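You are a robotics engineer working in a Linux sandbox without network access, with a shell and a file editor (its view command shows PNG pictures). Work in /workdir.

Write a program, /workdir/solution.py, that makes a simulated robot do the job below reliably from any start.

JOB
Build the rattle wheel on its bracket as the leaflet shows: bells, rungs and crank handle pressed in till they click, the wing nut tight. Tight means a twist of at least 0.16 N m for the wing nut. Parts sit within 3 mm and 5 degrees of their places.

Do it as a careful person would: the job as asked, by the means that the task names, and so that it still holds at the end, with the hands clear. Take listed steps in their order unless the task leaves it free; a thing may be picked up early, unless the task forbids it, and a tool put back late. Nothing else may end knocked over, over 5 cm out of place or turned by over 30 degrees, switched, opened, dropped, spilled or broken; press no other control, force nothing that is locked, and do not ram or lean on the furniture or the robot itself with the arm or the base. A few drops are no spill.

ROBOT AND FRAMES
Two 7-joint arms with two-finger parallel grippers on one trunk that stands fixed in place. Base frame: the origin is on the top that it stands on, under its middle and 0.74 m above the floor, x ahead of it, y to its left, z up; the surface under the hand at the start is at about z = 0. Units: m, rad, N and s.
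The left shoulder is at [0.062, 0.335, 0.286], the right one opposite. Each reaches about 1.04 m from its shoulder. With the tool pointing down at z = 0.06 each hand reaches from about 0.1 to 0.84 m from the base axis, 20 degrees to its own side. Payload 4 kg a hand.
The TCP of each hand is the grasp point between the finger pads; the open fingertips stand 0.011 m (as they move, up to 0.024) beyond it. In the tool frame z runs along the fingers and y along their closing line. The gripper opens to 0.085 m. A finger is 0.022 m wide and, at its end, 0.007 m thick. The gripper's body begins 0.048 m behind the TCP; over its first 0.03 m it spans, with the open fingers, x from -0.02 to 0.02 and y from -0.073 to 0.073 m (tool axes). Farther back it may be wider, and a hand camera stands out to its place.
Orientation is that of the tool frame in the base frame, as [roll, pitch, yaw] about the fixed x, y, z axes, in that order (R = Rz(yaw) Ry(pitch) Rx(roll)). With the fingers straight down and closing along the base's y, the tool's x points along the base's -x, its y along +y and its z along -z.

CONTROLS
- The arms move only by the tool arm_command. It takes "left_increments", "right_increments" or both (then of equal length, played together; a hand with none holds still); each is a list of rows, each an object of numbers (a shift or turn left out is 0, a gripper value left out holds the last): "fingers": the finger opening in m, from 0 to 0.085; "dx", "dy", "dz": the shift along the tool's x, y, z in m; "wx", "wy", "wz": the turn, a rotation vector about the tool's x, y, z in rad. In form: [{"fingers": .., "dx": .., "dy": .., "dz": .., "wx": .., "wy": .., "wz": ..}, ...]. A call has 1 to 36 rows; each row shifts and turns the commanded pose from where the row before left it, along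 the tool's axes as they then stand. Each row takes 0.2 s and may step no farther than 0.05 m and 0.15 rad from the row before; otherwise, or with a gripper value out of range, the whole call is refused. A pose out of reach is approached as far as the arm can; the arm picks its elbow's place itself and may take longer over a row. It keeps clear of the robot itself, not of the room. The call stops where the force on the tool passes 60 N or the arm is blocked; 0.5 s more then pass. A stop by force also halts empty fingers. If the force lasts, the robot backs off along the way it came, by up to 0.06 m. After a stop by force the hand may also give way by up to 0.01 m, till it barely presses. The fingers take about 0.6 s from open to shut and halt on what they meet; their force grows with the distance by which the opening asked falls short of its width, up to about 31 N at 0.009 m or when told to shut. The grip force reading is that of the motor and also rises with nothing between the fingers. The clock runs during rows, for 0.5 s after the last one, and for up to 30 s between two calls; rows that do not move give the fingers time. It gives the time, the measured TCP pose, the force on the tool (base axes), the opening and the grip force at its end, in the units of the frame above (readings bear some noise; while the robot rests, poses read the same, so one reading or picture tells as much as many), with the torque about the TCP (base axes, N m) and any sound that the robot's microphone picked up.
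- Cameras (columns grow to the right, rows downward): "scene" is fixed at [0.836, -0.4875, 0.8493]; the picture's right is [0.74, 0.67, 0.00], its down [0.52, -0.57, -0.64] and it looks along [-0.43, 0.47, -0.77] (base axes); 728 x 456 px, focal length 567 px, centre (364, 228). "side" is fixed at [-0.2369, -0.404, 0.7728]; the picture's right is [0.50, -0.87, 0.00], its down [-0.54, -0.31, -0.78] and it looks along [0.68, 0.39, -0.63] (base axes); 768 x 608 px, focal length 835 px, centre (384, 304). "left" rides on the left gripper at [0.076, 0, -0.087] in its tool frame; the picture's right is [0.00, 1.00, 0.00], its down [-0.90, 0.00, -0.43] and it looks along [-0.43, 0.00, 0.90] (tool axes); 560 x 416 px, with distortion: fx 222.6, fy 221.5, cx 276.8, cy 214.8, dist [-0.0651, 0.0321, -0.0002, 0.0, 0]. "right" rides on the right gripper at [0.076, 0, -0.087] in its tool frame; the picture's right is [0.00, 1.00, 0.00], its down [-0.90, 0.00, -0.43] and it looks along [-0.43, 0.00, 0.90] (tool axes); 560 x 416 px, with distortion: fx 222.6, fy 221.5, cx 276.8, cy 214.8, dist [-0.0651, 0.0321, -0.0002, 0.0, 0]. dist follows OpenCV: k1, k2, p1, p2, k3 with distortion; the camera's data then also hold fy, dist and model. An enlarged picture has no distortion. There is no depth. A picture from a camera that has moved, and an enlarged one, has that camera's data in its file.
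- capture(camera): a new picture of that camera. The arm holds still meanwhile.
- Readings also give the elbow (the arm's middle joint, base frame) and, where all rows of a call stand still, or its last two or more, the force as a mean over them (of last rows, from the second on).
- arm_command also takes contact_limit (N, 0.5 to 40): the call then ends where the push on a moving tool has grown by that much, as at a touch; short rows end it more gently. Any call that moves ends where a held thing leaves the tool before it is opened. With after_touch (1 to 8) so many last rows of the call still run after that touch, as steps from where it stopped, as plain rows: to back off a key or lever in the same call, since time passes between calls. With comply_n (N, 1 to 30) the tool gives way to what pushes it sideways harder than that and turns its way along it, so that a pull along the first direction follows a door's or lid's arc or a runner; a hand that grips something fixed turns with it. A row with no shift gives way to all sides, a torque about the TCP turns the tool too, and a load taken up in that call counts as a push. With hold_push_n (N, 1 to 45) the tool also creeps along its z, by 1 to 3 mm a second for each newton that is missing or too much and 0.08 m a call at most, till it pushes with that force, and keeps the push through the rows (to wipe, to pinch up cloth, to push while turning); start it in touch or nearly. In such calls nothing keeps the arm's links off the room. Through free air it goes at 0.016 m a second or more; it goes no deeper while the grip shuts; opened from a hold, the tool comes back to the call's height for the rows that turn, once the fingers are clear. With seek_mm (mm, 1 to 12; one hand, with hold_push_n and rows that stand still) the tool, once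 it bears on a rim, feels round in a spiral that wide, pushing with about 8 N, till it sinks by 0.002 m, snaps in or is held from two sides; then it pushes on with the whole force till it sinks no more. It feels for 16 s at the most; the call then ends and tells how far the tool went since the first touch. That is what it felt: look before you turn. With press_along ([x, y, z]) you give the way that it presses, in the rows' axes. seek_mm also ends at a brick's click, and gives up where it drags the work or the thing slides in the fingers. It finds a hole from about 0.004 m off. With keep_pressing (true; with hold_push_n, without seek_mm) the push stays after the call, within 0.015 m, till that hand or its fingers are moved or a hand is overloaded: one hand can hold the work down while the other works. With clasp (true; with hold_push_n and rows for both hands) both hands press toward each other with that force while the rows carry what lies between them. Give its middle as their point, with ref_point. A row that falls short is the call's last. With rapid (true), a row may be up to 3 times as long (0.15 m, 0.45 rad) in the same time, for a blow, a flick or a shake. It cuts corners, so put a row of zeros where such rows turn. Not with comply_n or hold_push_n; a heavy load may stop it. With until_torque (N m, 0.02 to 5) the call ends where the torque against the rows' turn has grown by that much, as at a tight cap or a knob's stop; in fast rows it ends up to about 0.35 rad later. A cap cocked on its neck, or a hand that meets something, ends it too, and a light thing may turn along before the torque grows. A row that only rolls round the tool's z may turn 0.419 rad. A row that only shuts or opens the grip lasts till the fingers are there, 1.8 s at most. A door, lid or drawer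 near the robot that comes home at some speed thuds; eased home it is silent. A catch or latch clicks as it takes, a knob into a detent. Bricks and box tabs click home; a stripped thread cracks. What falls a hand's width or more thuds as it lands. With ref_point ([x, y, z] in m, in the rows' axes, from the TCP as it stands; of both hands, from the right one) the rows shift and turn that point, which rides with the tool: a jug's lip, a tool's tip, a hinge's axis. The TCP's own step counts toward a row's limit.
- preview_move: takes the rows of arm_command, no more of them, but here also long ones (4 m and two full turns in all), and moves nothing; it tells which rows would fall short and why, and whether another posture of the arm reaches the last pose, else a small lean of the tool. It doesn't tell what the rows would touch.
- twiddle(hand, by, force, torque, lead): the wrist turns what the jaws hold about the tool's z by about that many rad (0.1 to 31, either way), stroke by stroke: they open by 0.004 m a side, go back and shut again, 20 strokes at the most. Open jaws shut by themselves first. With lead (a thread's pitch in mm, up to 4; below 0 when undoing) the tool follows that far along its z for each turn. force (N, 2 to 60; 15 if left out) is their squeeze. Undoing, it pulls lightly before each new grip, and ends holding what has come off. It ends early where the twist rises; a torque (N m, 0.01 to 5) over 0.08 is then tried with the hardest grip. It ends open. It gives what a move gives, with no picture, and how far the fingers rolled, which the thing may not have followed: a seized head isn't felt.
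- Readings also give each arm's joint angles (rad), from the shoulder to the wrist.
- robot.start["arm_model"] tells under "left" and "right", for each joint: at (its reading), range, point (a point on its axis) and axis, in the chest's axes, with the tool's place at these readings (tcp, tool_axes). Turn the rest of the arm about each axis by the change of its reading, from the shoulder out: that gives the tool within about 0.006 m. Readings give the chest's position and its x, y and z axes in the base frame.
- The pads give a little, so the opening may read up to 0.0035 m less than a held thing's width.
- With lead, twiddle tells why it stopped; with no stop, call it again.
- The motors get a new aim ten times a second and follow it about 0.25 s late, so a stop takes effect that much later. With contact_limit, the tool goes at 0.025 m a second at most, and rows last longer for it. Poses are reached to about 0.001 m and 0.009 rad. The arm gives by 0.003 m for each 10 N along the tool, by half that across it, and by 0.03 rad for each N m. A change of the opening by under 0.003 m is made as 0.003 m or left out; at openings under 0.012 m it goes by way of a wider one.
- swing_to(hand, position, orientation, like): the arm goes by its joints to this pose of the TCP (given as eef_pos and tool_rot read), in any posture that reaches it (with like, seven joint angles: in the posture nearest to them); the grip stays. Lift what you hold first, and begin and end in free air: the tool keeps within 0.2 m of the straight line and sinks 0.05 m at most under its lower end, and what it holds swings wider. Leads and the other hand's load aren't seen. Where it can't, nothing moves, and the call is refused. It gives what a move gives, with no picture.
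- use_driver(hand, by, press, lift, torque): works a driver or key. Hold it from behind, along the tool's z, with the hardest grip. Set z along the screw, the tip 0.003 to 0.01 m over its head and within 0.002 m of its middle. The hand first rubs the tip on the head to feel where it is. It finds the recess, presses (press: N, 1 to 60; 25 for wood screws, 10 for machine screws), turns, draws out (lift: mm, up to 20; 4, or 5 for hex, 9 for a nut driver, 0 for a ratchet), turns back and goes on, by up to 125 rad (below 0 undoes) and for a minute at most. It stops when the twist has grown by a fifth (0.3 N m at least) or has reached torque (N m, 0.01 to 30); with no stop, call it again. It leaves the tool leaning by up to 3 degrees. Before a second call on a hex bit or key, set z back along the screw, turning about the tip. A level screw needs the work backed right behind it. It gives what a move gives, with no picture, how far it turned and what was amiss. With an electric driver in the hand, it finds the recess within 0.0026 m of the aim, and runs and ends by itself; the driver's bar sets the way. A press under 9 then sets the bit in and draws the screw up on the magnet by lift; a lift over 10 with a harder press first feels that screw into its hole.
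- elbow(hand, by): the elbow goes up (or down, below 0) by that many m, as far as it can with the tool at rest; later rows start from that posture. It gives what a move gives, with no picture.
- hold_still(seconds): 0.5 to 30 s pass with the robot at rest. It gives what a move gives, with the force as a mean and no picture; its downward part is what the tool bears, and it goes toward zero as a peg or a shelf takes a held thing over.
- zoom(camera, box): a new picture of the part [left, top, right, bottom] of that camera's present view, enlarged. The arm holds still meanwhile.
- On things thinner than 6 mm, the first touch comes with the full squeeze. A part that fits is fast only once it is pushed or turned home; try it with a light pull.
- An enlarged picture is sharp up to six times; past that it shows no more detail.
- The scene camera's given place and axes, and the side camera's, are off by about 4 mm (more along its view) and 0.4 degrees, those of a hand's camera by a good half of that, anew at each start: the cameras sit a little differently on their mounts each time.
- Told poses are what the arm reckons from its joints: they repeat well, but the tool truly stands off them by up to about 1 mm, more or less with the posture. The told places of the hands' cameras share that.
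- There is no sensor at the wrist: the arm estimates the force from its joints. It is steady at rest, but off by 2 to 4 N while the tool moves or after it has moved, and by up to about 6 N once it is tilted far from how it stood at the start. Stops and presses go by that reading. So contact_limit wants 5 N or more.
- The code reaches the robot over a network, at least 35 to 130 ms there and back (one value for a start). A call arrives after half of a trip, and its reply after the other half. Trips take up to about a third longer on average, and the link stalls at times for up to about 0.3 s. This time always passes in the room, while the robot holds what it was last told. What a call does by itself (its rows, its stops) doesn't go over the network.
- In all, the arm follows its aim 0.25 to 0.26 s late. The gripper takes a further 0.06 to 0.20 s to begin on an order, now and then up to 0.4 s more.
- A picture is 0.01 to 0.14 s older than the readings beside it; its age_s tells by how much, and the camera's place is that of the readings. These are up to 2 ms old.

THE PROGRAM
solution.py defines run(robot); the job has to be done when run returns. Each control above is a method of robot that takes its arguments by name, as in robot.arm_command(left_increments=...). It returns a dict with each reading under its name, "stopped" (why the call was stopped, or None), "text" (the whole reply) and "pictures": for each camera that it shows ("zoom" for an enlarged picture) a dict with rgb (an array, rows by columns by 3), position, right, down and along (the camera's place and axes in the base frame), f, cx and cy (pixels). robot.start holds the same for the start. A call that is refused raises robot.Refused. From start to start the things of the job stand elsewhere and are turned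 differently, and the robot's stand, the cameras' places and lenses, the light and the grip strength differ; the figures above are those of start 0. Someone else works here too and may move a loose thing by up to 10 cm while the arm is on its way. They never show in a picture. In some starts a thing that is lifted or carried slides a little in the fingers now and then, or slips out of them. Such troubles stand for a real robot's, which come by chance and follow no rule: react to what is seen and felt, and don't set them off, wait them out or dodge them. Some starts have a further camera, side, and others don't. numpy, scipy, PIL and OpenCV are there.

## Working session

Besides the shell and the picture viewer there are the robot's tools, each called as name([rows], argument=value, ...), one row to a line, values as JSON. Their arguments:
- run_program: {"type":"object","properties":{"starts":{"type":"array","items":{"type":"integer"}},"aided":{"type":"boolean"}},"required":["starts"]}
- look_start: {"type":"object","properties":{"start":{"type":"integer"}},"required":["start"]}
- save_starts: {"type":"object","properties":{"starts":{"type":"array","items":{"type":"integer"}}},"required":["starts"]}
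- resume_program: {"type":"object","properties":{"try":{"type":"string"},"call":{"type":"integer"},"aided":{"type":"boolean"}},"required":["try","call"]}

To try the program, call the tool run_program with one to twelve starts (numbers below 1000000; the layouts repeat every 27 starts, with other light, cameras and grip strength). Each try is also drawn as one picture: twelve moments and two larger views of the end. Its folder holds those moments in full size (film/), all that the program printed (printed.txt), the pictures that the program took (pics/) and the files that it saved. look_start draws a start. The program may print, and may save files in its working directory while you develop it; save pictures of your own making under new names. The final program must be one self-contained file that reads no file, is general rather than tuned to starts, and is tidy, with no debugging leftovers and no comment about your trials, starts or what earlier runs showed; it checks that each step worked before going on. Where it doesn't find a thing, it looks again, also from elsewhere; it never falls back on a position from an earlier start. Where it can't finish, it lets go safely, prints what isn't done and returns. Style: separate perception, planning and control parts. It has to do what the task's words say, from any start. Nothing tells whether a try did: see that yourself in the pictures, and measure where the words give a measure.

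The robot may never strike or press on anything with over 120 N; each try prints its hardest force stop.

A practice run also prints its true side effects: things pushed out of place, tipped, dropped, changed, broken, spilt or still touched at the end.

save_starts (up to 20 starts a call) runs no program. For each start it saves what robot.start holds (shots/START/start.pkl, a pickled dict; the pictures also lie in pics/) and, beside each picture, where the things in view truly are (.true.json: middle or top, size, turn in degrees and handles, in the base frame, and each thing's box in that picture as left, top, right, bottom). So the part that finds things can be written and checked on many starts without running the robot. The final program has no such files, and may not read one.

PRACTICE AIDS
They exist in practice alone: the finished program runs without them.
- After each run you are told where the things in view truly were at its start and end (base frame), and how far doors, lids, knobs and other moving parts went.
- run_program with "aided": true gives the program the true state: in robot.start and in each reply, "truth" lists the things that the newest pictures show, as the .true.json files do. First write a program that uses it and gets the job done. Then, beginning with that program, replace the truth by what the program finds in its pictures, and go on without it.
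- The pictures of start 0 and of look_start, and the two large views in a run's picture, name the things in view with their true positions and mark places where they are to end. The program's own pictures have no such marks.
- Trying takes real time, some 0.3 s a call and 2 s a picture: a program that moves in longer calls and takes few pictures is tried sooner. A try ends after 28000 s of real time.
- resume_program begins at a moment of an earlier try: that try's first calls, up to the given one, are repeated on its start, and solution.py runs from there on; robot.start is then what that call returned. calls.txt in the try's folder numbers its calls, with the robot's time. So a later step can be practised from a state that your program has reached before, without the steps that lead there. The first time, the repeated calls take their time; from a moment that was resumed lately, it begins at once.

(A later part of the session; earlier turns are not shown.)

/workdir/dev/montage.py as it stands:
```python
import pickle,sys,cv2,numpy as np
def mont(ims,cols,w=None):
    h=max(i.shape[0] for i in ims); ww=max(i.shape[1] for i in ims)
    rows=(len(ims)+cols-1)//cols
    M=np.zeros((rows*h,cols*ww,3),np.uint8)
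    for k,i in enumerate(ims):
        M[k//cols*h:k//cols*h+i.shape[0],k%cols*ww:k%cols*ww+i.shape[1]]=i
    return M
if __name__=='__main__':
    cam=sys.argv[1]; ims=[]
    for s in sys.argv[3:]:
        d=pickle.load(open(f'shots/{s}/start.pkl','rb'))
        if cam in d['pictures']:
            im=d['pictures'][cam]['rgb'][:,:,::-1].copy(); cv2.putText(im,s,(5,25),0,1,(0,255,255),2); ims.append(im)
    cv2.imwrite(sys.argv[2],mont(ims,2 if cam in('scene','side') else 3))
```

```bash
cd /workdir; cat src/60_control.py src/35_search.py
```

```text
# ======================================================================================
# Control: one arm with its gripper and camera
# ======================================================================================

CLICKS = ('snap', 'click')


class Setback(Exception):
    """A step did not work; it can be tried again."""


class Slipped(Setback):
    """The held part left the fingers."""


class FellShort(Setback):
    """The arm did not get where it was sent."""


class Impasse(Exception):
    """The job cannot go on."""


def zoom_box(pixel, half_height, size):
    """A box of the picture's own proportions about a pixel, moved to lie inside it."""
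    size = np.array(size, float)
    half = np.clip(half_height / size[1], 1 / 12, 1 / 2) * size
    middle = np.clip(pixel, half, size - half)
    return [int(round(value)) for value in np.r_[middle - half, middle + half]]


def frame_of(position, axes):
    """The pose for a position in m and three axes."""
    pose = shift(*np.array(position) * 1000)
    pose[:3, :3] = np.transpose(axes)
    return pose


class Arm:
    """Moves one arm by poses. `aim` follows the pose that the arm was last told; `pose` is the measured one."""

    def __init__(self, robot, side, sounds):
        self.robot, self.side, self.sounds = robot, side, sounds
        start = robot.start
        self.model = model = start['arm_model'][side]
        self.chest = frame_of(start['chest position'], start['chest axes'])
        self.shoulder = apply(self.chest, np.array(model['point'][1]) * 1000)
        self.senses = np.resize([np.sign(model['axis'][0][2]), 1], 7)  # the arms' joints count as mirror images
        self.lens = {key: start['pictures'][side][key] for key in ('f', 'cx', 'cy')}
        self.picture_size = start['pictures'][side]['rgb'].shape[1::-1]
        self.mount, self.calibrated, self.overview = CAMERA_MOUNT, False, None
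        self.held, self.aim_is_sure = None, True
        self.read(start)
        self.aim = self.pose

    def read(self, reply):
        self.pose = shift(*np.array(reply[self.side + '_eef_pos']) * 1000)
        self.pose[:3, :3] = Rotation.from_euler('xyz', reply[self.side + '_tool_rot']).as_matrix()
        self.gap = reply[self.side + '_finger_gap'] * 1000
        self.force = np.array(reply[self.side + '_ft_force'], float)
        self.torque = np.array(reply[self.side + '_torque'], float)
        self.joints = np.array(reply[self.side + '_joint angles'], float)
        self.stopped = reply['stopped']
        self.sounds += [line for line in reply['text'].splitlines() if line.startswith('heard')]

    def heard(self, *words):
        return any(word in sound for sound in self.sounds for word in words)

    def run(self, poses, gap=None, **options):
        """Plays one row for each pose. Returns whether a touch or a twist ended it early."""
        poses = list(poses)
        while poses:
            batch, poses = poses[:36], poses[36:]
            rows = []
            for before, after in zip([self.aim] + batch, batch):
                step = untwist(inverse(before) @ after) * [1e-3, 1e-3, 1e-3, 1, 1, 1]
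                rows.append({key: float(value) for key, value in zip(('dx', 'dy', 'dz', 'wx', 'wy', 'wz'), step)
                             if abs(value) > 1e-7} or {'dz': 0.0})
            if gap is not None:
                rows[0]['fingers'] = min(gap, 85) / 1000
            self.read(self.robot.arm_command(**{self.side + '_increments': rows}, **options))
            self.aim = batch[-1]
            if self.stopped or 'hold_push_n' in options:
                self.aim, self.aim_is_sure = self.pose, False
            if self.held and gap is None and ('left the tool' in (self.stopped or '')
                                              or self.gap < GRIPS[self.held.shape].width / 3):
                raise Slipped(f'the {self.held.shape.name} slipped out of the fingers')
            if self.stopped:
                if options:
                    return True
                trouble = FellShort if 'blocked' in self.stopped else Setback
                raise trouble(f'the {self.side} arm was stopped: {self.stopped}')
        return False

    def line(self, goal, step, start=None):
        """Poses on the straight way to a goal."""
        start = self.aim if start is None else start
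        turn = untwist(inverse(start) @ goal)[3:]
        count = int(max(np.linalg.norm(goal[:3, 3] - start[:3, 3]) / step, np.linalg.norm(turn) / 0.1)) + 1
        return [between(start, goal, 0.0, k / count) for k in range(1, count + 1)]

    def glide(self, poses, gap=None):
        """Runs through free air, and learns from where the arm comes to rest what it is truly told."""
        self.run(list(poses) + [poses[-1]], gap)
        miss = untwist(inverse(self.aim) @ self.pose)
        if np.linalg.norm(miss[:3]) > 12 or np.linalg.norm(miss[3:]) > 0.1:
            self.aim, self.aim_is_sure = self.pose, False
            raise FellShort(f'the {self.side} arm did not get where it was sent')
        self.aim = self.aim @ twist(miss * (0.4 if self.aim_is_sure else 1.0))
        self.aim_is_sure = True

    @property
    def flipped(self):
        """Whether the wrist is bent the other way than usual."""
        return self.joints[5] < 0

    @property
    def askew(self):
        """Whether the elbow or the wrist has swung so far aside that a joint might run into its stop."""
        return self.flipped or abs(self.joints[2]) > (1.2 if self.joints[1] > 0.1 else 0.6) or abs(self.joints[4]) > 1.9

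    def tool_at(self, joints):
        """The tool's pose at these joint angles."""
        model, pose = self.model, self.chest
        for point, axis, turn in zip(np.array(model['point']) * 1000, np.array(model['axis']), joints - model['at']):
            pose = pose @ twist(np.r_[point, axis * turn]) @ shift(*-point)
        return pose @ frame_of(model['tcp'], model['tool_axes'])

    def swing_to(self, goal, joints):
        self.read(self.robot.swing_to(hand=self.side, position=(goal[:3, 3] / 1000).tolist(), like=joints.tolist(),
                                      orientation=Rotation.from_matrix(goal[:3, :3]).as_euler('xyz').tolist()))
        self.aim, self.aim_is_sure = self.pose, False

    def swing(self, goal):
        """Goes by the joints to a pose in free air, in stages if it must, and ends with the elbow up."""
        joints = posture(self, goal) * self.senses
        try:
            self.swing_to(goal, joints)
        except self.robot.Refused:
            for stage in np.linspace(self.joints, joints, 6)[1:-1]:
                with contextlib.suppress(self.robot.Refused):
                    self.swing_to(self.tool_at(stage), stage)
            self.swing_to(goal, joints)

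    def rise_to(self, height):
        """Goes straight up to a height, as far as it can."""
        self.run(self.line(shift(z=max(0, height - self.aim[2, 3])) @ self.aim, 30))
        self.aim, self.aim_is_sure = self.pose, False

    def settle(self, goal):
        """Goes to a nearby pose, and corrects till it stands there."""
        for _ in range(2):
            self.glide(self.line(goal, 15))
            miss = untwist(inverse(goal) @ self.pose)
            if np.linalg.norm((miss[:3] + np.cross(miss[3:], (0, 0, 40)))[:2]) < 0.7:
                break

    def follow(self, way, goal, gap=None):
        """Rises to a way, follows it and comes down on the goal. The fingers close only once they are up."""
        stride, poses = (30 if self.held else 42), []
        if way[0][2, 3] - self.aim[2, 3] > 1:
            first = shift(z=min(16, way[0][2, 3] - self.aim[2, 3])) @ self.aim
            poses += self.line(first, 8) + self.line(way[0], 22, first) + [way[0]]
            if gap is not None and gap < self.gap - 3:
                self.run(poses)
                poses = []
        last = poses[-1] if poses else self.aim
        for pose, following in zip(way[1:], way[2:] + [None]):
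            step = None if following is None else untwist(inverse(last) @ following)
            if step is None or np.linalg.norm(step[:3]) > stride or np.linalg.norm(step[3:]) > 0.148:
                step = untwist(inverse(last) @ pose)
                fits = np.linalg.norm(step[:3]) <= stride and np.linalg.norm(step[3:]) <= 0.148
                poses += [pose] if fits else self.line(pose, stride, last)
                last = pose
        if way[-1][2, 3] - goal[2, 3] > 1:
            poses += [way[-1]] + self.line(goal, 20, way[-1])
        self.glide(poses, gap)

    def nudge(self, *offsets, step=8, **options):
        """Shifts the tool by one offset after the other, along the base's axes."""
        poses = [self.aim]
        for offset in offsets:
            poses += self.line(shift(*offset) @ poses[-1], step, poses[-1])
        return self.run(poses[1:], **options)

    def roll(self, angle, step, **options):
        """Turns the tool about its own z."""
        count = int(abs(angle) / step) + 1
        return self.run([self.aim @ about('z', angle * k / count) for k in range(1, count + 1)], **options)

    def swivel(self, point, angle):
        """Turns the tool about the vertical through a point; returns that turn as a pose."""
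        turns = [shift(*point) @ about('z', each) @ shift(*-point)
                 for each in np.linspace(0, angle, int(abs(angle) / 0.12) + 2)[1:]]
        self.run([turn @ self.aim for turn in turns + turns[-1:]])
        return turns[-1]

    def press(self, force, travel):
        """Pushes down till it clicks, the force is reached or the tool has sunk by `travel`, and eases off.

        Under load the arm creeps outward, so it goes in steps and steers back to keep the push straight.
        """
        start, before, unloaded = self.pose[:3, 3], self.aim, self.force
        inward, level = unit((self.shoulder - start) * (1, 1, 0)), np.array([1.0, 1.0, 0.0])
        for _ in range(20):
            if self.heard(*CLICKS) or self.force[2] > force - 1 or start[2] - self.pose[2, 3] > travel:
                break
            drift = (self.pose[:3, 3] - start - 0.1 * (self.force - unloaded)) * level
            step = np.clip((force - self.force[2]) / 2.5, 1.5, 4.0)
            self.nudge(step * (0.16 * inward - (0, 0, 1)) - 0.8 * drift, (0, 0, 0))
        self.run(self.line(shift(z=self.pose[2, 3] - start[2]) @ before, 6))

    def rest(self):
        """Reads the force and the twist at rest."""
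        self.read(self.robot.hold_still(seconds=0.5))

    def set_gap(self, gap):
        self.run([self.aim], gap)

    def look(self, point, size):
        """A picture of about `size` mm around a point."""
        camera = self.pose @ self.mount
        local = apply(inverse(camera), point)
        ray = local[:2] / max(local[2], 1.0)
        pixel = ray * (1 - 0.05 * min(ray @ ray, 1.0)) * self.lens['f'] + (self.lens['cx'], self.lens['cy'])
        box = zoom_box(pixel, self.lens['f'] * size / 2 / max(local[2], 1.0), self.picture_size)
        picture = self.robot.zoom(camera=self.side, box=box)['pictures']['zoom']
        return View(picture, camera, fingers(self.gap).moved(self.pose))

    def look_wide(self):
        return self.look(apply(self.pose @ self.mount, (0, 0, 300)), 1000)


WOOD_GRAIN = 2.0  # the contrast of the table's figure and of soft shadows


def facing(point, eye):
    """A frame at a point, with its z toward the eye."""
    toward = unit(eye - point)
    return twist(np.r_[point, unit(np.cross((0, 0, 1), toward)) * np.arccos(toward[2])])


def middle_of(shape, pose):
    return apply(pose, (0, 0, shape.height / 2))


def attitudes(shape, fineness):
    """The ways that a loose part may be turned about its middle, in groups of like lean."""
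    nut_spins = {0: [0], 50: [30, 90, 150], 90: [10, 40, 70, 110, 140, 170], 128: [55, 90, 125], 180: [0]}
    leans = {RUNG: (0, 20, 45, 70, 90), SPACER: (0, 30, 60, 90), WASHER: (0, 30, 60, 90), HUB: (0, 15, 30, 50),
             COVER: (0, 15, 30, 50), NUT: nut_spins}.get(shape, (0, 30, 60, 82, 110, 140, 180))
    for lean in leans:
        swing = 0.8 * shape.radius if shape is NUT else np.sin(lean * DEG) * max(shape.height / 2, 0.4 * shape.radius)
        yield [about('z', yaw) @ about('y', lean * DEG) @ about('z', spin * DEG) @ shift(z=-shape.height / 2)
               for yaw in np.linspace(0, TURN, int(TURN * swing / fineness) + 1, endpoint=False)
               for spin in (nut_spins[lean] if shape is NUT else [0])]


def outlines_like(view, shape, point, reach):
    """Poses, any way up, that give a part an outline like some in the picture within reach of a point."""
    frame = facing(point, view.eye)
    square = view.in_frame(frame)
    square.grain = max(view.grain, WOOD_GRAIN)
    cell = max(view.pixel_size(point), np.hypot(shape.radius, shape.height / 2) / 28, 0.7)
    poses = []
    for group in attitudes(shape, 3 * cell):
        stencils = []
        for attitude in group:
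            pose = inverse(frame) @ shift(*point) @ attitude
            points, directions = shape.edges(pose, square.eye, 1.5 * cell)
            seen = ~shape.solids.moved(pose).hide(square.eye, points)
            spots = square.onto_level(points[seen], 0)
            along = unit(square.onto_level((points + 0.01 * directions)[seen], 0) - spots)
            stencils += [(shift(z=rise) @ pose, spots / (1 - rise / square.eye[2]), along, np.zeros(len(spots), int))
                         for rise in (-18, 0, 18, 36)]
        for _, pose in match_stencils(square, stencils, [np.zeros(3)], cell, reach, 8):
            aside = middle_of(shape, pose) * (1, 1, 0)
            swung = shift(*square.eye) @ facing(np.zeros(3), square.eye - aside) @ shift(*-square.eye)
            poses.append(frame @ swung @ shift(*-aside) @ pose)
    return poses


def rests(shape, pose, solids):
    """Whether a part in this pose touches the table or a thing, and does not lie within one."""
    skin = shape.solids.surface(3.0)
    core = (skin - (0, 0, shape.height / 2)) * 0.75 + (0, 0, shape.height / 2)
    skin, core = apply(pose, skin), apply(pose, core[np.hypot(*core[:, :2].T) > 4.3])
    solids = solids + TABLE
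    return solids.gaps(skin).min() < 3 and skin[:, 2].min() > -3 and (solids.gaps(core).min(0) < 0).mean() < 0.25


def find_part(views, shape, point, reach, screens):
    """The best fix of a loose part that may lie any way up near a point, from two or more views."""
    def glimpse(others, pose):
        return sum((EdgeProbe(view, shape, pose, screens, 5).match(pose, 5.0)[2] - CLUTTER).sum() for view in others)

    def merit(fix):
        lean = lean_of(fix.pose)
        steady = min(lean, abs(lean - LYING.get(shape, np.pi / 2))) < 6 * DEG
        plausible = share_in_sight(views, shape, fix) > 0.33 and rests(shape, fix.pose, screens)
        return evidence(fix) + 0.5 * steady if plausible else -np.inf

    fixes = [NO_FIX]
    for view in views:
        others = [other for other in views if other is not view]
        alone = [fit([view], shape, pose, ANY_WAY, widths=(6, 3)) for pose in outlines_like(view, shape, point, reach)]
        for fix in sorted(alone, key=evidence, reverse=True)[:12]:
            sight = unit(view.eye - middle_of(shape, fix.pose))
            poses = [shift(*sight * rise) @ fix.pose for rise in range(-33, 34, 3)]
            poses = [pose for pose in poses if apply(pose, shape.cloud)[:, 2].min() > -6]
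            if poses:
                fixes.append(fit(views, shape, max(poses, key=lambda pose: glimpse(others, pose)), ANY_WAY, screens))
    best = max(fixes, key=merit)
    if not np.isfinite(merit(best)) or not best.count:
        return NO_FIX
    pivot = shift(z=BALL if shape is BELL else shape.height / 2)
    if shape in PEGS:
        poses = [best.pose @ about('z', spin * DEG) for spin in range(10, 60, 10)]
    else:
        poses = [shift(*(best.pose @ pivot)[:3, 3]) @ attitude @ shift(z=shape.height / 2) @ inverse(pivot)
                 for group in attitudes(shape, 6) for attitude in group]
    likely = sorted(poses, key=lambda pose: -glimpse(views, pose))[:8]
    return max([best] + [fit(views, shape, pose, ANY_WAY, screens) for pose in likely], key=merit)


def come_to_rest(views, shape, pose, screens, levels):
    """A found pose made exact: upright if it is nearly so, and lying on a level if it nearly does."""
    if shape in TWO_ENDED and pose[2, 2] < 0:
        pose = pose @ end_over_end(shape)
    if lean_of(pose) < 7 * DEG:
        guess = upright(*middle_of(shape, pose) - (0, 0, shape.height / 2), yaw_of(pose))
        pose = fit(views, shape, guess, (2, 2, 2, 0, 0, 0.1), screens, widths=(6, 3)).pose
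    drop = min(apply(pose, shape.solids.surface(2.0))[:, 2].min() - np.array(levels), key=abs)
    return shift(z=-drop) @ pose if abs(drop) < 1.8 else pose


def first_hit(eye, ray, solids):
    """The point on a falling ray that lies just over the table or the first thing on it."""
    points = eye + np.outer((np.arange(140, 5, -3) - eye[2]) / min(ray[2], -1e-3), ray)
    hits = np.nonzero((solids + TABLE).gaps(points + (0, 0, -9), 3).min(0) < 0)[0]
    return points[hits[0] if len(hits) else -1]


def changes(before, after, solids):
    """Where two views from about the same place differ: (point, area)."""
    corners = after.size * np.array([(0.1, 0.1), (0.9, 0.1), (0.9, 0.9), (0.1, 0.9)])
    far = apply(after.camera, np.c_[(corners - after.centre) / after.focal, np.ones(4)] * 380)
    warp = cv2.getPerspectiveTransform(before.project(far).astype(np.float32), corners.astype(np.float32))
    old = cv2.warpPerspective(before.image, warp, tuple(map(int, after.size)), borderMode=cv2.BORDER_REPLICATE)
    old *= np.median((after.image + 5) / (old + 5), axis=(0, 1))
    near = np.ones((3, 3), np.uint8)
    beyond = np.maximum(after.image - cv2.dilate(old, near), cv2.erode(old, near) - after.image)
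    changed = (np.linalg.norm(np.maximum(beyond, 0), axis=2) > max(12, 4 * after.grain)).astype(np.uint8)
    count, labels = cv2.connectedComponents(cv2.dilate(changed, near, iterations=2))
    found = []
    for label in range(1, count):
        pixels = np.argwhere((labels == label) & (changed > 0))[:, ::-1]
        if len(pixels) > 3:
            ray = after.camera[:3, :3] @ np.r_[(pixels.mean(0) - after.centre) / after.focal, 1]
            point = first_hit(after.eye, ray, solids)
            found.append((point, len(pixels) * after.pixel_size(point) ** 2))
    return found


def bare_spots(view, middle, radius, screens):
    """Spots around a point where nothing but the table's wood shows within a radius, known things aside."""
    steps = np.arange(-42, 43) * 10.0
    grid = np.stack(np.meshgrid(steps, steps, [0.0]), -1)[:, :, 0] + middle * (1, 1, 0)
    points = grid.reshape(-1, 3)
    colours = view.colours(points) + 1
    known = screens.gaps(points, 12).min(0) < 12
    seen = view.holds(view.project(points)) & ~known & ~(screens + view.screens).hide(view.eye, points)
    ratios = colours / np.median(colours[seen & (np.linalg.norm(points - middle, axis=1) < 180)], axis=0)
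    bare = seen & (np.abs(np.log(ratios.mean(1))) < 0.55) & (np.ptp(np.log(ratios), axis=1) < 0.25)

    def share(marked, reach):
        disc_mask = cv2.getStructuringElement(cv2.MORPH_ELLIPSE, (2 * int(reach / 10) + 1,) * 2).astype(np.float32)
        return cv2.filter2D(marked.reshape(grid.shape[:2]).astype(np.float32), -1, disc_mask / disc_mask.sum(),
                            borderType=cv2.BORDER_CONSTANT)

    good = (share(bare, radius) > 0.93) & (share(bare | known, radius + 35) > 0.88)
    return list(grid[good])


def leads(befores, afters, shape, last_seen, solids, moved):
    """The points where a lost part may have come to rest, by what has changed; the likeliest first.

    Changes at solids that are known to have moved count for little.
    """
    size = shape.radius * max(shape.height, shape.radius)
    blobs = [(point, min(area / size, 1, 8 * size / area) * (0.15 if (moved.gaps(point[None]) < 14).any() else 1))
             for before, after in zip(befores, afters) for point, area in changes(before, after, solids)]
    points = []
    blobs = [blob for blob in blobs if np.linalg.norm((blob[0] - last_seen)[:2]) < 450]
    while blobs and len(points) < 5:
        def score(blob):
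            near = sum(weight for point, weight in blobs if np.linalg.norm(point - blob[0]) < 25)
            return (near + blob[1]) / (1 + (np.linalg.norm((blob[0] - last_seen)[:2]) / 200) ** 2)

        best = max(blobs, key=score)
        if score(best) < 0.1:
            break
        points.append(best[0])
        blobs = [blob for blob in blobs if np.linalg.norm(blob[0] - best[0]) > 30 + shape.radius / 2]
    return points
```

```bash
cd /workdir; cat dev/v.py | head -30; cat dev/x_res.py; cat dev/x_drop.py; cat dev/wrap.py; W=150 dev/lg 046_start83 170 260 | head -120
```

```text
"v.py run cols scale id... : pictures of a run with the fits drawn"
import sys,pickle,glob,cv2,numpy as np
sys.path.insert(0,'/workdir/dev')
from montage import mont
def load(run):
    V={}
    for v in pickle.load(open(f'/workdir/runs/{run}/views.pkl','rb')): V.setdefault(v['id'],[]).append(v)
    F=[f for f in sorted(glob.glob(f'/workdir/runs/{run}/pics/*.png')) if not f.split('/')[-1].startswith('000')]
    return V,F
if __name__=='__main__':
    run=sys.argv[1]; V,F=load(run); ims=[]; sc=float(sys.argv[3])
    for a in sys.argv[4:]:
        i=int(a.rstrip('n')); im=cv2.imread(F[i-1]); im=cv2.resize(im,None,fx=sc,fy=sc,interpolation=cv2.INTER_AREA)
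        if not a.endswith('n'):
            for k,f in enumerate(sum([v['fits'] for v in V.get(i,[])],[])[-3:]):
                for u in f['pts']: cv2.circle(im,tuple(np.round(((u+.5)*sc-.5)*16).astype(int).tolist()),14,[(0,255,0),(255,255,0),(255,0,255)][k%3],-1,cv2.LINE_AA,4)
        cv2.putText(im,str(i),(3,14),0,0.5,(0,255,255),1); ims.append(im)
    cv2.imwrite('/workdir/tmp/a.png',mont(ims,int(sys.argv[2])))

import os as _os, re as _re
_k = int(_re.search(r'start(\d+)', _os.getcwd()).group(1))
RESUME, AT, _N, _LOST = {55: (('033_start55', 185), 167, 1, None), 61: (('033_start61', 198), 184, 1, None),
                         56: (('033_start56', 21), 34, 1, (SPACER, (427, -25, 140))), 63: (('033_start63', 48), 61, 1, (HUB, (362, -40, 150)))}[_k]
CAP = AT + 330
def experiment(job):
    if _LOST:
        t = job.world.one(_LOST[0]); t.put(shift(*_LOST[1])); t.astray = True
    del job.steps[_N:]
    job.work()

# dev only: opens the fingers during some carries, to practise the recovery
import os as _os, re as _re
_m = _re.search(r'(\d+)_start(\d+)', _os.getcwd())
_rng = np.random.default_rng([int(_m.group(1)), int(_m.group(2))] if _m else 0)
_DROPS = set(_rng.choice(13, globals().get('N_DROPS', 3), replace=False).tolist())
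_carry0 = Handler.carry
_seen = []
def _carry(self, goal):
    part = self.arm.held
    if part not in _seen:
        _seen.append(part)
        if len(_seen) - 1 in _DROPS:
            self.robot.drop = (_rng.uniform(0.05, 0.9), (self.arm.gap + 14) / 1000); print('INJECT', part.shape.name, '%.2f' % self.robot.drop[0])
    return _carry0(self, goal)
Handler.carry = _carry


# ---------------- dev wrapper (not part of the final program) ----------------
import sys, os, pickle, time, traceback, copyreg, json
np.set_printoptions(precision=2, suppress=True, linewidth=200)
_G = globals()
def _x(p): return '(%.1f %.1f %.1f y%.1f l%.1f)' % (*p[:3, 3], yaw_of(p) / DEG, lean_of(p) / DEG)
def _t(p): return '(%.1f %.1f %.1f h%.0f t%.1f)' % (*p[:3, 3], wrap(heading_of(p)) / DEG, np.sign(p[2, 0]) * (180 - lean_of(p) / DEG))
class _Proxy:
    def __init__(s, robot, n0=0):
        s._r, s.start, s.Refused, s.n, s.last, s.truth = robot, robot.start, robot.Refused, n0, robot.start, None
        s.pic = 0; s.drop = None; s._w = None
    def __getattr__(s, name):
        f = getattr(s._r, name)
        def call(**kw):
            s.n += 1
            if s.n > _G.get('CAP', 1300): raise SystemError('call cap')
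            dropped = False
            if name == 'arm_command' and s.drop is not None:
                key = [k for k in kw if k.endswith('increments')][0]; rows = [dict(x) for x in kw[key]]
                i = min(int(s.drop[0] * len(rows)), len(rows) - 1); rows[i]['fingers'] = min(0.085, s.drop[1])
                rows = (rows + [{'dz': 0.0}] * 4)[:i + 3]; rows[-1]['fingers'] = 0.0; rows[-1].update({k: 0.0 for k in rows[-1] if k != 'fingers'})
                kw[key] = (rows + [{'dz': 0.0}])[:36]; s.drop = None; dropped = True
            try: r = f(**kw)
            except s.Refused as e: s.n -= 1; print('  refused', name, str(e)[:80]); raise
            if dropped: r['stopped'] = 'DROPPED: the held thing left the tool'
            s.truth = r.get('truth', s.truth)
            if 'pictures' in r and r['pictures']:
                s.pic += 1
                for p in r['pictures'].values(): p['_id'] = s.pic
                w = [t for t in r.get('truth') or [] if 'disc' in t['name'] and t['centre'][2] > 0.05 and t['centre'][2] < 0.105]
                if w and name == 'zoom' and [t['yaw'] for t in w] != getattr(s, '_w', None): s._w = [t['yaw'] for t in w]; print('      true wheel', ' '.join('%s %.0f' % (t['name'][:3], t['yaw'] + 30) for t in w))
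            if 'clock' in r:
                s.last = r
                h = kw.get('hand') or ('left' if 'left_increments' in kw else 'right')
                rows = kw.get(h + '_increments', [])
                p = shift(*np.array(r[h + '_eef_pos']) * 1e3); p[:3, :3] = Rotation.from_euler('xyz', r[h + '_tool_rot']).as_matrix()
                extra = [l[:150] for l in r['text'].split('\n') if not l.startswith(('left_', 'right_', 'right joints', 'left joints', 'chest', 'clock', 'stopped'))]
                opt = ' '.join('%s=%s' % (k[:7], v) for k, v in kw.items() if not k.endswith('increments') and k not in ('press_along', 'hand', 'position', 'orientation', 'like'))
                q = r[h + '_joint angles']
                print('  #%d %.0fs %s%s %s n%d %s F%s Tz%.2f g%.1f q3 %.2f q5 %.2f q7 %.2f %s %s' % (s.n, r['clock'], h[0], '' if name == 'arm_command' else ' ' + name, _t(p), len(rows), opt, r[h + '_ft_force'], r[h + '_torque'][2], r[h + '_finger_gap'] * 1e3, q[2], q[4], q[6], (r['stopped'] or '')[:110], extra or ''))
            return r
        return call
def _shape_by_name(n): return next(v for v in _G.values() if isinstance(v, Shape) and v.name == n and v is not FULL_HOLDER)
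def _state(job, full=False):
    th = job.world.things
    def cid(t): return None if t.carrier is None else (th.index(t.carrier) if isinstance(t.carrier, Thing) else t.carrier.side)
    plain = lambda o, skip: {k: v for k, v in o.__dict__.items() if k not in skip and isinstance(v, (np.ndarray, int, float, str, bool, tuple, type(None)))and not isinstance(v, (Fix, Transfer))}
    return dict(things=[(t.shape.name, cid(t), plain(t, ())) for t in th], left=len(job.steps), n=job.robot.n, job=plain(job, ()), cleared=job.cleared, part=None if job.part is None else th.index(job.part), failed=[t.failed for t in th],
                overviews={k: ([(v.image.round().astype(np.uint8), v.camera, v.screens.items, v.focal, v.centre) for v in vs], ps) for k, (vs, ps) in job.overviews.items()} if full else {},
                arms=[(dict(a.__dict__, robot=None, held=None, sounds=None)) for a in job.arms])
def _restore(job, st):
    job.world.things = [Thing(_shape_by_name(n), np.eye(4)) for n, _, _ in st['things']]
    by = {a.side: a for a in job.arms}; job.arms = [by[a['side']] for a in st['arms']]
    for a, d in zip(job.arms, st['arms']): a.__dict__.update(dict(d, robot=job.robot, sounds=job.sounds))
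    for t, (_, c, d) in zip(job.world.things, st['things']):
        t.__dict__.update(d); t.carrier = None if c is None else (by[c] if isinstance(c, str) else job.world.things[c])
    job.__dict__.update(st['job']); job.steps = job.steps[len(job.steps) - st['left']:]
    job.cleared = st.get('cleared', []); job.part = None if st.get('part') is None else job.world.things[st['part']]
    for t, f in zip(job.world.things, st.get('failed', [])): t.failed = f
    for k, (vs, ps) in st.get('overviews', {}).items():
        job.overviews[k] = Overview([View(dict(rgb=i, f=f, cx=c[0] + .5, cy=c[1] + .5), cam, Solids(s)) for i, cam, s, f, c in vs], ps)
        if k != 'fixed': job.latest_overview = job.overviews[k].views[0]
_VIEWS = []
_view_init = View.__init__
def _vi(self, picture, camera=None, screens=Solids()):
    _view_init(self, picture, camera, screens); self.id = picture.get('_id', 0); self.fits = []
    _VIEWS.append(dict(id=self.id, camera=self.camera, screens=screens.items, f=picture['f'], cx=picture['cx'], cy=picture['cy'], fits=self.fits))
View.__init__ = _vi
_depth = [0]
_pend = []
_print = print
def _flush():
    if _pend:
        b = max(_pend, key=lambda x: x[1]); n = len(_pend); first = _pend[0][1]; _pend.clear(); _print(b[2] + (' best of %d, first %.2f' % (n, first) if n > 1 else ''))
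def print(*a, **k): _flush(); _print(*a, **k)
def _fitline(key, s, line):
    if _pend and _pend[0][0] != key: _flush()
    _pend.append((key, s, line))
def _trace(name):
    f = _G[name]
    def g(*a, **k):
        _depth[0] += 1; t = time.time()
        try: r = f(*a, **k)
        finally: _depth[0] -= 1
        if _depth[0] == 0:
            dt = ' %.1fs' % (time.time() - t) if time.time() - t > .5 else ''
            if name == 'find_part': print('    find_part %s pic%s at %s -> %s sup %.2f n%d ev %.1f%s' % (a[1].name, [v.id for v in a[0]], np.round(a[2]), _x(r.pose), r.support, r.count, evidence(r), dt)); _truth(_JOB[0], a[1].name, r.pose if r.count else shift(*a[2]))
            elif isinstance(r, Fix):
                vs = a[0] if isinstance(a[0], list) else [a[0]]
                d = untwist(inverse(a[2]) @ r.pose)
                _fitline((name, a[1].name, vs[0].id), r.support, '    %s %s pic%s %s sup %.2f n%d d%s%s' % (name, a[1].name, [v.id for v in vs], _x(r.pose), r.support, r.count, np.round(d * [1, 1, 1, 1 / DEG, 1 / DEG, 1 / DEG], 1), dt))
                scr = k.get('screens', next((x for x in a if isinstance(x, Solids)), Solids()))
                for v in vs: v.fits.append(dict(name=a[1].name, guess=a[2], pose=r.pose, support=r.support, screens=scr.items, pts=v.project(v.visible_edges(a[1], r.pose, scr, 6)[0])))
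            elif isinstance(r, Transfer): print('    %s cost %.2f %s pick %s place %s w%.0f%s' % (name, r.cost, r.arm.side, _t(a[2].pose @ r.grasp), _t(r.goal @ r.grasp), r.width, dt))
            elif name == 'leads': print('    leads', np.round(r).tolist(), dt)
            elif name == 'find_on_table': print('    find', a[1].name, [('%.2f' % s, _x(p)) for s, p in r[:1]], ['%.2f' % s for s, p in r[1:4]], dt)
            elif name == 'calibrate_mount': print('    mount', r[0][:3, 3] - CAMERA_MOUNT[:3, 3], untwist(inverse(CAMERA_MOUNT) @ r[0])[3:] * 1e3, _x(r[1]))
            elif r is None or dt: print('    %s -> %s%s' % (name, 'None' if r is None else 'ok', dt))
        return r
    _G[name] = g
for _n in ('fit', 'locate', 'find_on_table', 'turn_to_pegs', 'calibrate_mount', 'plan_transfer', 'plan_stance', 'plan_stroke', 'plan_rescue', 'plan_push', 'find_part', 'leads', 'turn_to_riders', 'plan_set_down', 'plan_views', 'come_to_rest') + tuple(_G.get('_MORE', ())): _trace(_n)
def _truth(job, name, near):
    T = [t for t in job.robot.truth or [] if name in t['name']]
    for t in sorted(T, key=lambda t: np.linalg.norm(np.array(t['centre']) * 1e3 - near[:3, 3]))[:1]:
        print('      truth', t['name'], np.round(np.array(t['centre']) * 1e3), 'yaw', t.get('yaw'), 'tilt', t.get('tilt'))
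class _Steps(list):
    def pop(s, i):
        r = list.pop(s, i); job = s.job
        print('== done', r[0], 'call', job.robot.n, 'left', len(s), 't', job.robot.last['clock'], 'real %.0f' % (time.time() - _T0))
        pickle.dump(_state(job), open('state_%d.pkl' % job.robot.n, 'wb'))
        return r
_T0 = time.time()
_lih = Handler.look_in_hand
def _lih2(self, f):
    r = _lih(self, f); part = self.arm.held; print('      in hand, expected', _x(part.pose)); _truth(self, part.shape.name, part.pose); return r
Handler.look_in_hand = _lih2
_real_run = run
_job_init = Job.__init__
_JOB = []
def _ji(self, robot):
    _job_init(self, robot); _JOB.append(self); self.steps = _Steps(self.steps); self.steps.job = self
Job.__init__ = _ji
def run(robot):
    out = sys.stdout; sys.stdout = open('out.txt', 'w', buffering=1)
    try:
        if 'RESUME' in _G:
            st = pickle.load(open('/workdir/runs/%s/state_%d.pkl' % RESUME, 'rb'))
            rb = _Proxy(robot, st['n']); s0 = pickle.load(open('/workdir/shots/0/start.pkl', 'rb')); real = rb.start; rb.start = dict(s0, **{k: v for k, v in real.items() if k != 'pictures'})
            job = Job(rb); _restore(job, st); job.steps = _Steps(job.steps); job.steps.job = job
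            if 'AT' in _G:
                rb.n = AT
                for a in job.arms: a.read(real); a.aim = a.pose; a.aim_is_sure = False
            for t in job.world.things:
                if isinstance(t.carrier, Arm): t.carrier.held = t
            (_G.get('experiment') or Job.work)(job)
        elif 'experiment' in _G: experiment(Job(_Proxy(robot)))
        else: _real_run(_Proxy(robot))
    except Exception: traceback.print_exc(file=sys.stdout)
    pickle.dump(_VIEWS, open('views.pkl', 'wb'))
    if _JOB: pickle.dump(_state(_JOB[0], True), open('state_%d.pkl' % _JOB[0].robot.n, 'wb'))
    sys.stdout = out
    L = open('out.txt').read().split('\n')
    print('\n'.join(l[:160] for l in L if not l.startswith(('  ', '== done')))[-300:]); print([l for l in L if l.startswith('== done')][-1:])
  #170 268s r (364.3 -9.9 103.4 h36 t0.5) n4 contact=8 F[0.2, -0.4, 5.2] Tz0.27 g12.2 q7 0.05  
  #171 268s r (364.3 -9.6 103.2 h36 t0.5) n2  F[-1.1, -1.5, 12.6] Tz0.27 g12.2 q7 0.05  
  #172 270s r (364.2 -10.5 102.3 h36 t0.6) n2  F[-1.4, -0.8, 14.2] Tz0.30 g12.2 q7 0.05  ['heard: snap']
  #173 270s r (364.1 -10.4 102.3 h36 t0.6) n1  F[0.2, 0.0, 6.1] Tz0.29 g12.2 q7 0.05  
  #174 272s r (363.9 -10.6 102.5 h36 t0.6) n1  F[-0.7, -0.4, 1.1] Tz0.26 g24.3 q7 0.05  
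  #175 273s r (363.9 -11.2 127.7 h36 t0.2) n4  F[-0.4, -0.5, -1.6] Tz0.19 g24.3 q7 0.04  
== done rung 2 pressed in call 175 left 10 t 273.0 real 334
    plan_transfer cost 0.36 right pick (559.8 22.9 73.5 h-6 t0.0) place (359.1 32.5 102.4 h6 t0.0) w12 0.6s
  #176 276s r (455.2 -65.6 237.2 h66 t12.1) n9  F[-1.6, 0.6, 0.0] Tz0.22 g84.7 q7 0.79  
      true wheel hub -55
    locate holder pic[52] (551.9 -51.5 0.2 y-6.1 l0.0) sup 0.76 n302 d[0.2 0.1 0.  0.  0.  0. ]
    locate cover disc pic[52] (211.2 37.0 0.0 y2.7 l0.0) sup 0.89 n145 d[ 2.   3.9  0.   0.   0.  -0.2]
    fit hub disc pic[53] (400.5 15.8 30.1 y125.5 l0.0) sup 0.88 n824 d[ 0.1 -0.8  0.4  0.   0.  -0.7]
    plan_transfer cost 0.36 right pick (559.8 22.9 73.5 h69 t0.0) place (404.7 -28.0 102.4 h65 t0.0) w12 0.7s
  #179 279s r (560.0 23.2 118.0 h69 t0.2) n7  F[-0.8, -0.2, -0.8] Tz0.10 g23.6 q7 0.67  
    locate rung pic[54] (559.4 23.1 5.2 y-6.1 l0.0) sup 0.99 n185 d[-0.4  0.1  0.   0.   0.   0. ]
  #181 280s r (559.2 22.8 99.5 h69 t0.2) n3  F[0.1, 1.4, 0.3] Tz0.09 g23.6 q7 0.67  
  #182 282s r (559.5 22.9 73.3 h69 t0.2) n6 contact=8 F[0.1, 1.3, 0.2] Tz0.11 g23.6 q7 0.67  
  #183 283s r (559.4 23.0 73.4 h69 t-0.3) n1  F[0.2, 0.3, 0.5] Tz0.18 g12.2 q7 0.66  
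    fit rung pic[55] (559.6 22.5 5.2 y-6.1 l0.0) sup 0.76 n186 d[-0.1 -0.5  0.   0.   0.   0. ]
      in hand, expected (559.8 22.9 5.2 y-6.1 l0.0)
      truth spool rung [560.  23.  37.] yaw -96.0 tilt 1
INJECT rung 0.61
  #185 287s r (414.3 -24.4 150.6 h66 t-0.4) n14  F[-1.3, 0.6, -0.3] Tz0.01 g0.0 q7 0.52 DROPPED: the held thing left the tool ['heard: thud']
rung 3 pressed in: the rung slipped out of the fingers
  #186 288s r (414.2 -24.4 150.5 h66 t-0.4) n1  F[-1.3, 0.6, -0.3] Tz0.01 g0.0 q7 0.52  
  #187 290s r (414.3 -24.3 195.5 h66 t-0.4) n6 contact=20 F[-2.1, -1.3, -1.3] Tz-0.07 g0.0 q7 0.51  
  #188 291s r (454.7 -65.6 238.0 h66 t11.9) n3  F[-0.4, 0.0, -0.1] Tz0.03 g85.1 q7 0.78  
    locate holder pic[56] (551.7 -51.5 0.2 y-6.1 l0.0) sup 0.77 n279 d[-0.   0.1  0.   0.   0.   0.1]
    locate cover disc pic[56] (210.7 36.6 0.0 y2.8 l0.0) sup 0.89 n146 d[ 1.5  3.5  0.   0.   0.  -0.1]
    fit hub disc pic[57] (400.2 15.6 30.1 y125.5 l0.0) sup 0.87 n828 d[ 0.1 -0.4  0.3  0.   0.   0. ]
    fit rung pic[58] (439.9 -2.6 34.2 y125.5 l0.0) sup 0.28 n80 d[0.2 0.2 0.1 0.  0.  0. ] best of 4, first 0.13
    leads [[458.0, -87.0, 8.0], [525.0, -329.0, 8.0], [263.0, -369.0, 8.0], [190.0, -190.0, 8.0], [637.0, -377.0, 8.0]] 
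  #192 297s r (471.2 -108.3 121.0 h-60 t-22.0) n21  F[-0.4, 0.6, 0.3] Tz0.12 g85.1 q7 -0.75  
  #194 300s r (479.9 -74.1 120.7 h30 t-21.9) n13  F[0.3, -0.2, -1.3] Tz0.28 g85.1 q7 0.12  
  #196 302s r (433.5 -128.6 183.7 h60 t15.0) n7  F[-1.5, -0.5, -0.1] Tz-0.07 g85.1 q7 0.90  
    find_part rung pic[59, 60, 61] at [458. -87.   8.] -> (446.1 -116.4 10.8 y-179.4 l96.0) sup 0.63 n283 ev 3.1 16.5s
      truth spool rung [458. -87.   6.] yaw -23.0 tilt 90
  #198 317s r (525.2 -354.9 120.8 h-90 t-22.2) n25  F[-1.5, 1.3, 0.7] Tz0.17 g85.1 q7 -0.69  
  #200 321s r (550.6 -329.2 121.5 h0 t-21.9) n13  F[0.4, 0.7, -1.3] Tz0.17 g85.1 q7 0.19  
  #202 323s r (483.6 -352.3 183.3 h30 t15.0) n7  F[0.8, -1.6, 1.1] Tz0.26 g85.1 q7 0.97  
    find_part rung pic[62, 63, 64] at [ 525. -329.    8.] -> (553.6 -262.4 3.1 y56.4 l88.1) sup 0.48 n216 ev 0.5 15.2s
      truth spool rung [458. -87.   6.] yaw -23.0 tilt 90
  #204 337s r (262.9 -393.8 187.5 h-90 t-8.1) n19  F[0.2, 0.1, -1.7] Tz0.10 g85.1 q7 -0.99  
  #206 343s r (330.9 -445.1 430.2 h100 t0.0) n26  F[-1.2, -0.1, -0.8] Tz0.26 g85.1 q7 2.06  
  #207 346s r swing_to (381.4 -445.2 429.5 h100 t-0.3) n0  F[-2.0, 0.0, -0.3] Tz0.15 g85.1 q7 2.10  
  #208 350s r (288.6 -367.7 121.8 h0 t-22.0) n17  F[-1.1, -0.3, -1.3] Tz0.03 g85.1 q7 0.14  
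  #210 353s r (262.8 -301.5 177.3 h90 t-21.9) n13  F[2.1, 0.2, -1.0] Tz0.04 g85.1 q7 0.65  
    find_part rung pic[65, 66, 67] at [ 263. -369.    8.] -> (268.0 -448.9 4.2 y81.3 l53.0) sup 0.33 n323 ev -2.1 9.0s
      truth spool rung [458. -87.   6.] yaw -23.0 tilt 90
  #212 366s r (211.0 -202.3 187.5 h-30 t-7.8) n18  F[0.4, -0.4, -0.9] Tz0.08 g85.1 q7 -0.93  
  #214 369s r (202.1 -168.1 121.3 h60 t-22.1) n14  F[0.6, -0.1, -1.5] Tz-0.01 g85.1 q7 -0.12  
  #216 372s r (177.2 -169.1 188.3 h120 t-8.3) n11  F[1.8, -0.7, -1.4] Tz0.26 g85.1 q7 0.90  
    find_part rung pic[68, 69, 70] at [ 190. -190.    8.] -> (108.1 -223.0 4.1 y-94.4 l90.8) sup 0.30 n296 ev -2.6 11.3s
      truth spool rung [364. -10.  66.] yaw -84.0 tilt 0
    plan_transfer -> None 0.9s
    plan_transfer -> None 0.9s
  #218 386s r (331.4 -446.6 429.2 h100 t0.1) n13  F[-0.8, 0.6, -0.8] Tz0.01 g85.1 q7 2.12  
  #219 388s r swing_to (381.0 -445.3 429.9 h100 t-0.4) n0  F[-0.8, 1.3, -0.6] Tz0.22 g85.1 q7 2.09  
  #220 391s r (455.6 -63.8 238.7 h66 t12.3) n14  F[-1.1, -0.4, -1.4] Tz0.21 g85.1 q7 0.64  
    locate holder pic[71] (551.8 -51.5 0.2 y-6.0 l0.0) sup 0.77 n276 d[0.1 0.1 0.  0.  0.  0.1]
    locate cover disc pic[71] (211.0 36.7 0.0 y2.7 l0.0) sup 0.89 n144 d[ 1.7  3.6  0.   0.   0.  -0.1]
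    fit hub disc pic[72] (400.1 15.8 29.8 y125.5 l0.0) sup 0.88 n825 d[ 0.3 -0.5  0.   0.   0.   0. ]
    plan_rescue cost 13.16 left pick (441.5 -113.8 31.7 h-108 t-41.2) place (479.9 -234.7 64.1 h-90 t45.0) w12 5.4s
  #223 400s r (329.8 -446.0 430.3 h100 t0.2) n14  F[0.5, 0.2, 0.4] Tz0.13 g85.1 q7 2.15  
  #224 404s l (565.1 -49.6 158.3 h-168 t0.1) n18  F[1.4, -2.4, -1.5] Tz-0.04 g85.1 q7 2.08  
    locate holder pic[73] (550.1 -53.5 -1.4 y-5.9 l0.0) sup 0.84 n531 d[-1.4 -2.  -1.6  0.   0.   0.3]
    fit holder pic[73] (550.2 -53.5 -1.4 y-5.9 l0.2) sup 0.85 n531 d[ 0.  -0.  -0.  -0.1 -0.1 -0. ]
  #226 408s l (546.3 -76.8 148.8 h-98 t-18.0) n12  F[1.8, -1.8, -1.3] Tz0.03 g85.1 q7 0.86  
    locate holder pic[74] (553.1 -53.2 -1.9 y-6.0 l0.0) sup 0.83 n542 d[ 2.9  0.5 -1.9  0.   0.  -0.1]
    fit holder pic[74] (553.1 -53.3 -1.9 y-6.0 l0.1) sup 0.83 n542 d[-0.  -0.   0.  -0.1  0.  -0. ]
  #228 411s l (541.5 -43.2 130.4 h-38 t0.0) n11  F[0.3, -1.1, -0.8] Tz-0.03 g85.1 q7 -0.02  
    locate holder pic[75] (554.2 -52.0 -1.3 y-6.0 l0.0) sup 0.88 n509 d[ 0.9  1.4 -1.3  0.   0.   0. ]
    fit holder pic[75] (554.1 -52.0 -1.3 y-6.0 l0.2) sup 0.88 n509 d[-0.1 -0.  -0.1  0.   0.2  0. ]
  #230 414s l (496.2 -75.4 145.4 h22 t22.3) n12  F[1.1, 0.3, -0.8] Tz0.07 g85.1 q7 -1.31  
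    locate holder pic[76] (553.8 -49.7 -0.3 y-6.0 l0.0) sup 0.84 n527 d[-0.6  2.2 -0.3  0.   0.   0. ]
    fit holder pic[76] (553.8 -49.7 -0.3 y-6.0 l0.1) sup 0.84 n527 d[-0.  -0.   0.   0.1  0.1  0. ]
  #232 417s l (554.3 -64.5 139.8 h92 t-0.3) n13  F[1.1, -2.5, -1.4] Tz-0.11 g85.1 q7 -2.06  
    locate holder pic[77] (550.3 -49.8 -1.2 y-5.9 l0.0) sup 0.86 n542 d[-3.4 -0.4 -1.2  0.   0.   0.1]
    fit holder pic[77] (550.3 -49.8 -1.3 y-5.9 l0.2) sup 0.86 n541 d[-0.  -0.  -0.  -0.1  0.2 -0. ]
    mount [-2.09  1.01 -1.78] [0.46 1.28 0.16] (551.8 -51.8 0.4 y-6.0 l0.1)
  #234 420s l (399.6 15.3 162.8 h47 t-0.1) n9  F[0.0, 0.4, -0.5] Tz-0.01 g85.1 q7 -1.39  
  #236 424s l (400.3 15.2 162.8 h-73 t0.2) n16  F[-0.3, 0.2, -1.5] Tz-0.02 g85.1 q7 0.41  
    fit axle pic[78, 79] (400.1 14.9 -0.5 y89.9 l0.0) sup 0.86 n392 d[-0.4 -0.2 -0.3  0.   0.   0. ]
  #238 427s l (423.9 -138.2 66.0 h-108 t-41.4) n11  F[1.3, -3.2, -0.6] Tz0.23 g23.6 q7 0.46  
    locate rung pic[80] (463.0 -52.5 5.7 y-178.4 l84.0) sup 0.42 n169 d[ 1.3 -5.3 -2.2 -0.9 -0.3  0.1]
  #240 429s l (497.3 29.4 237.4 h-114 t12.0) n8  F[-1.6, -0.3, -0.9] Tz0.05 g85.1 q7 1.35  
    locate holder pic[81] (552.3 -51.3 0.4 y-5.9 l0.0) sup 0.77 n265 d[0.4 0.5 0.  0.  0.  0.1]
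    locate cover disc pic[81] (211.0 36.0 0.0 y2.8 l0.0) sup 0.91 n154 d[ 1.7  2.9  0.   0.   0.  -0. ]
    fit hub disc pic[82] (400.6 15.0 30.3 y125.6 l0.0) sup 0.89 n821 d[-0.2 -0.5  0.8  0.   0.   0.1]
    fit rung pic[83] (440.5 -3.0 34.3 y125.6 l0.0) sup 0.32 n80 d[ 0.2  0.1 -0.   0.   0.   0. ] best of 4, first 0.10
  #244 432s l (444.6 -108.2 122.0 h-120 t-22.1) n7  F[1.6, -3.3, -2.5] Tz0.25 g85.1 q7 0.87  
  #246 435s l (433.1 -45.0 184.8 h-60 t15.0) n10  F[-0.1, -0.7, -0.2] Tz-0.08 g85.1 q7 0.24  
  #248 437s l (481.8 -86.1 121.8 h-0 t-22.1) n10  F[0.1, -2.7, -0.6] Tz-0.21 g85.1 q7 -0.64  
    find_part rung pic[84, 85, 86] at [457. -86.   9.] -> (446.2 -116.7 6.7 y178.3 l90.7) sup 0.83 n269 ev 6.2 9.1s
      truth spool rung [458. -87.   6.] yaw -23.0 tilt 90
    plan_rescue -> None 5.9s
    plan_push -> ok 1.9s
  #250 455s l (458.4 -39.3 70.5 h-51 t0.0) n13  F[0.0, -0.4, -1.2] Tz0.08 g0.0 q7 0.07  
  #251 457s l (458.2 -38.9 24.8 h-51 t-0.1) n9 contact=8 F[-0.9, -0.3, 0.1] Tz-0.01 g0.0 q7 0.06  
  #252 463s l (446.3 -158.8 25.7 h-51 t0.0) n16 contact=8 F[0.6, -0.4, -1.3] Tz-0.10 g0.0 q7 -0.07  
  #253 464s l (445.8 -158.1 70.5 h-51 t0.0) n6  F[-1.0, 0.5, 0.2] Tz-0.01 g0.0 q7 -0.06  
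  #254 468s l (496.6 29.4 236.9 h-114 t12.4) n12  F[-1.0, -0.5, -1.3] Tz0.00 g85.1 q7 1.34  
    locate holder pic[87] (556.0 -53.1 0.4 y-4.6 l0.0) sup 0.75 n264 d[ 4.3 -0.9  0.   0.   0.   1.3]
    locate cover disc pic[87] (211.5 36.3 0.0 y2.7 l0.0) sup 0.90 n153 d[ 2.3  3.2  0.   0.   0.  -0.1]
    fit hub disc pic[88] (400.8 15.2 30.0 y125.5 l0.0) sup 0.90 n819 d[-0.1 -0.8  0.5  0.   0.  -0.1]
    fit rung pic[89] (440.8 -2.9 33.7 y125.5 l0.0) sup 0.33 n80 d[ 0.1 -0.1 -0.3  0.   0.   0. ] best of 4, first 0.12
  #258 470s l (424.6 -219.5 119.1 h-150 t-22.1) n9  F[0.9, -0.9, 0.3] Tz0.08 g85.1 q7 1.24  
  #260 474s l (422.4 -164.9 111.9 h-60 t14.9) n17  F[2.0, 1.4, -1.4] Tz-0.15 g85.1 q7 -0.00  
```

```bash
cd /workdir; python dev/v.py 046_start83 3 1 59 60 61 84 85 86 133 134 135
```

```text
(no output)
```

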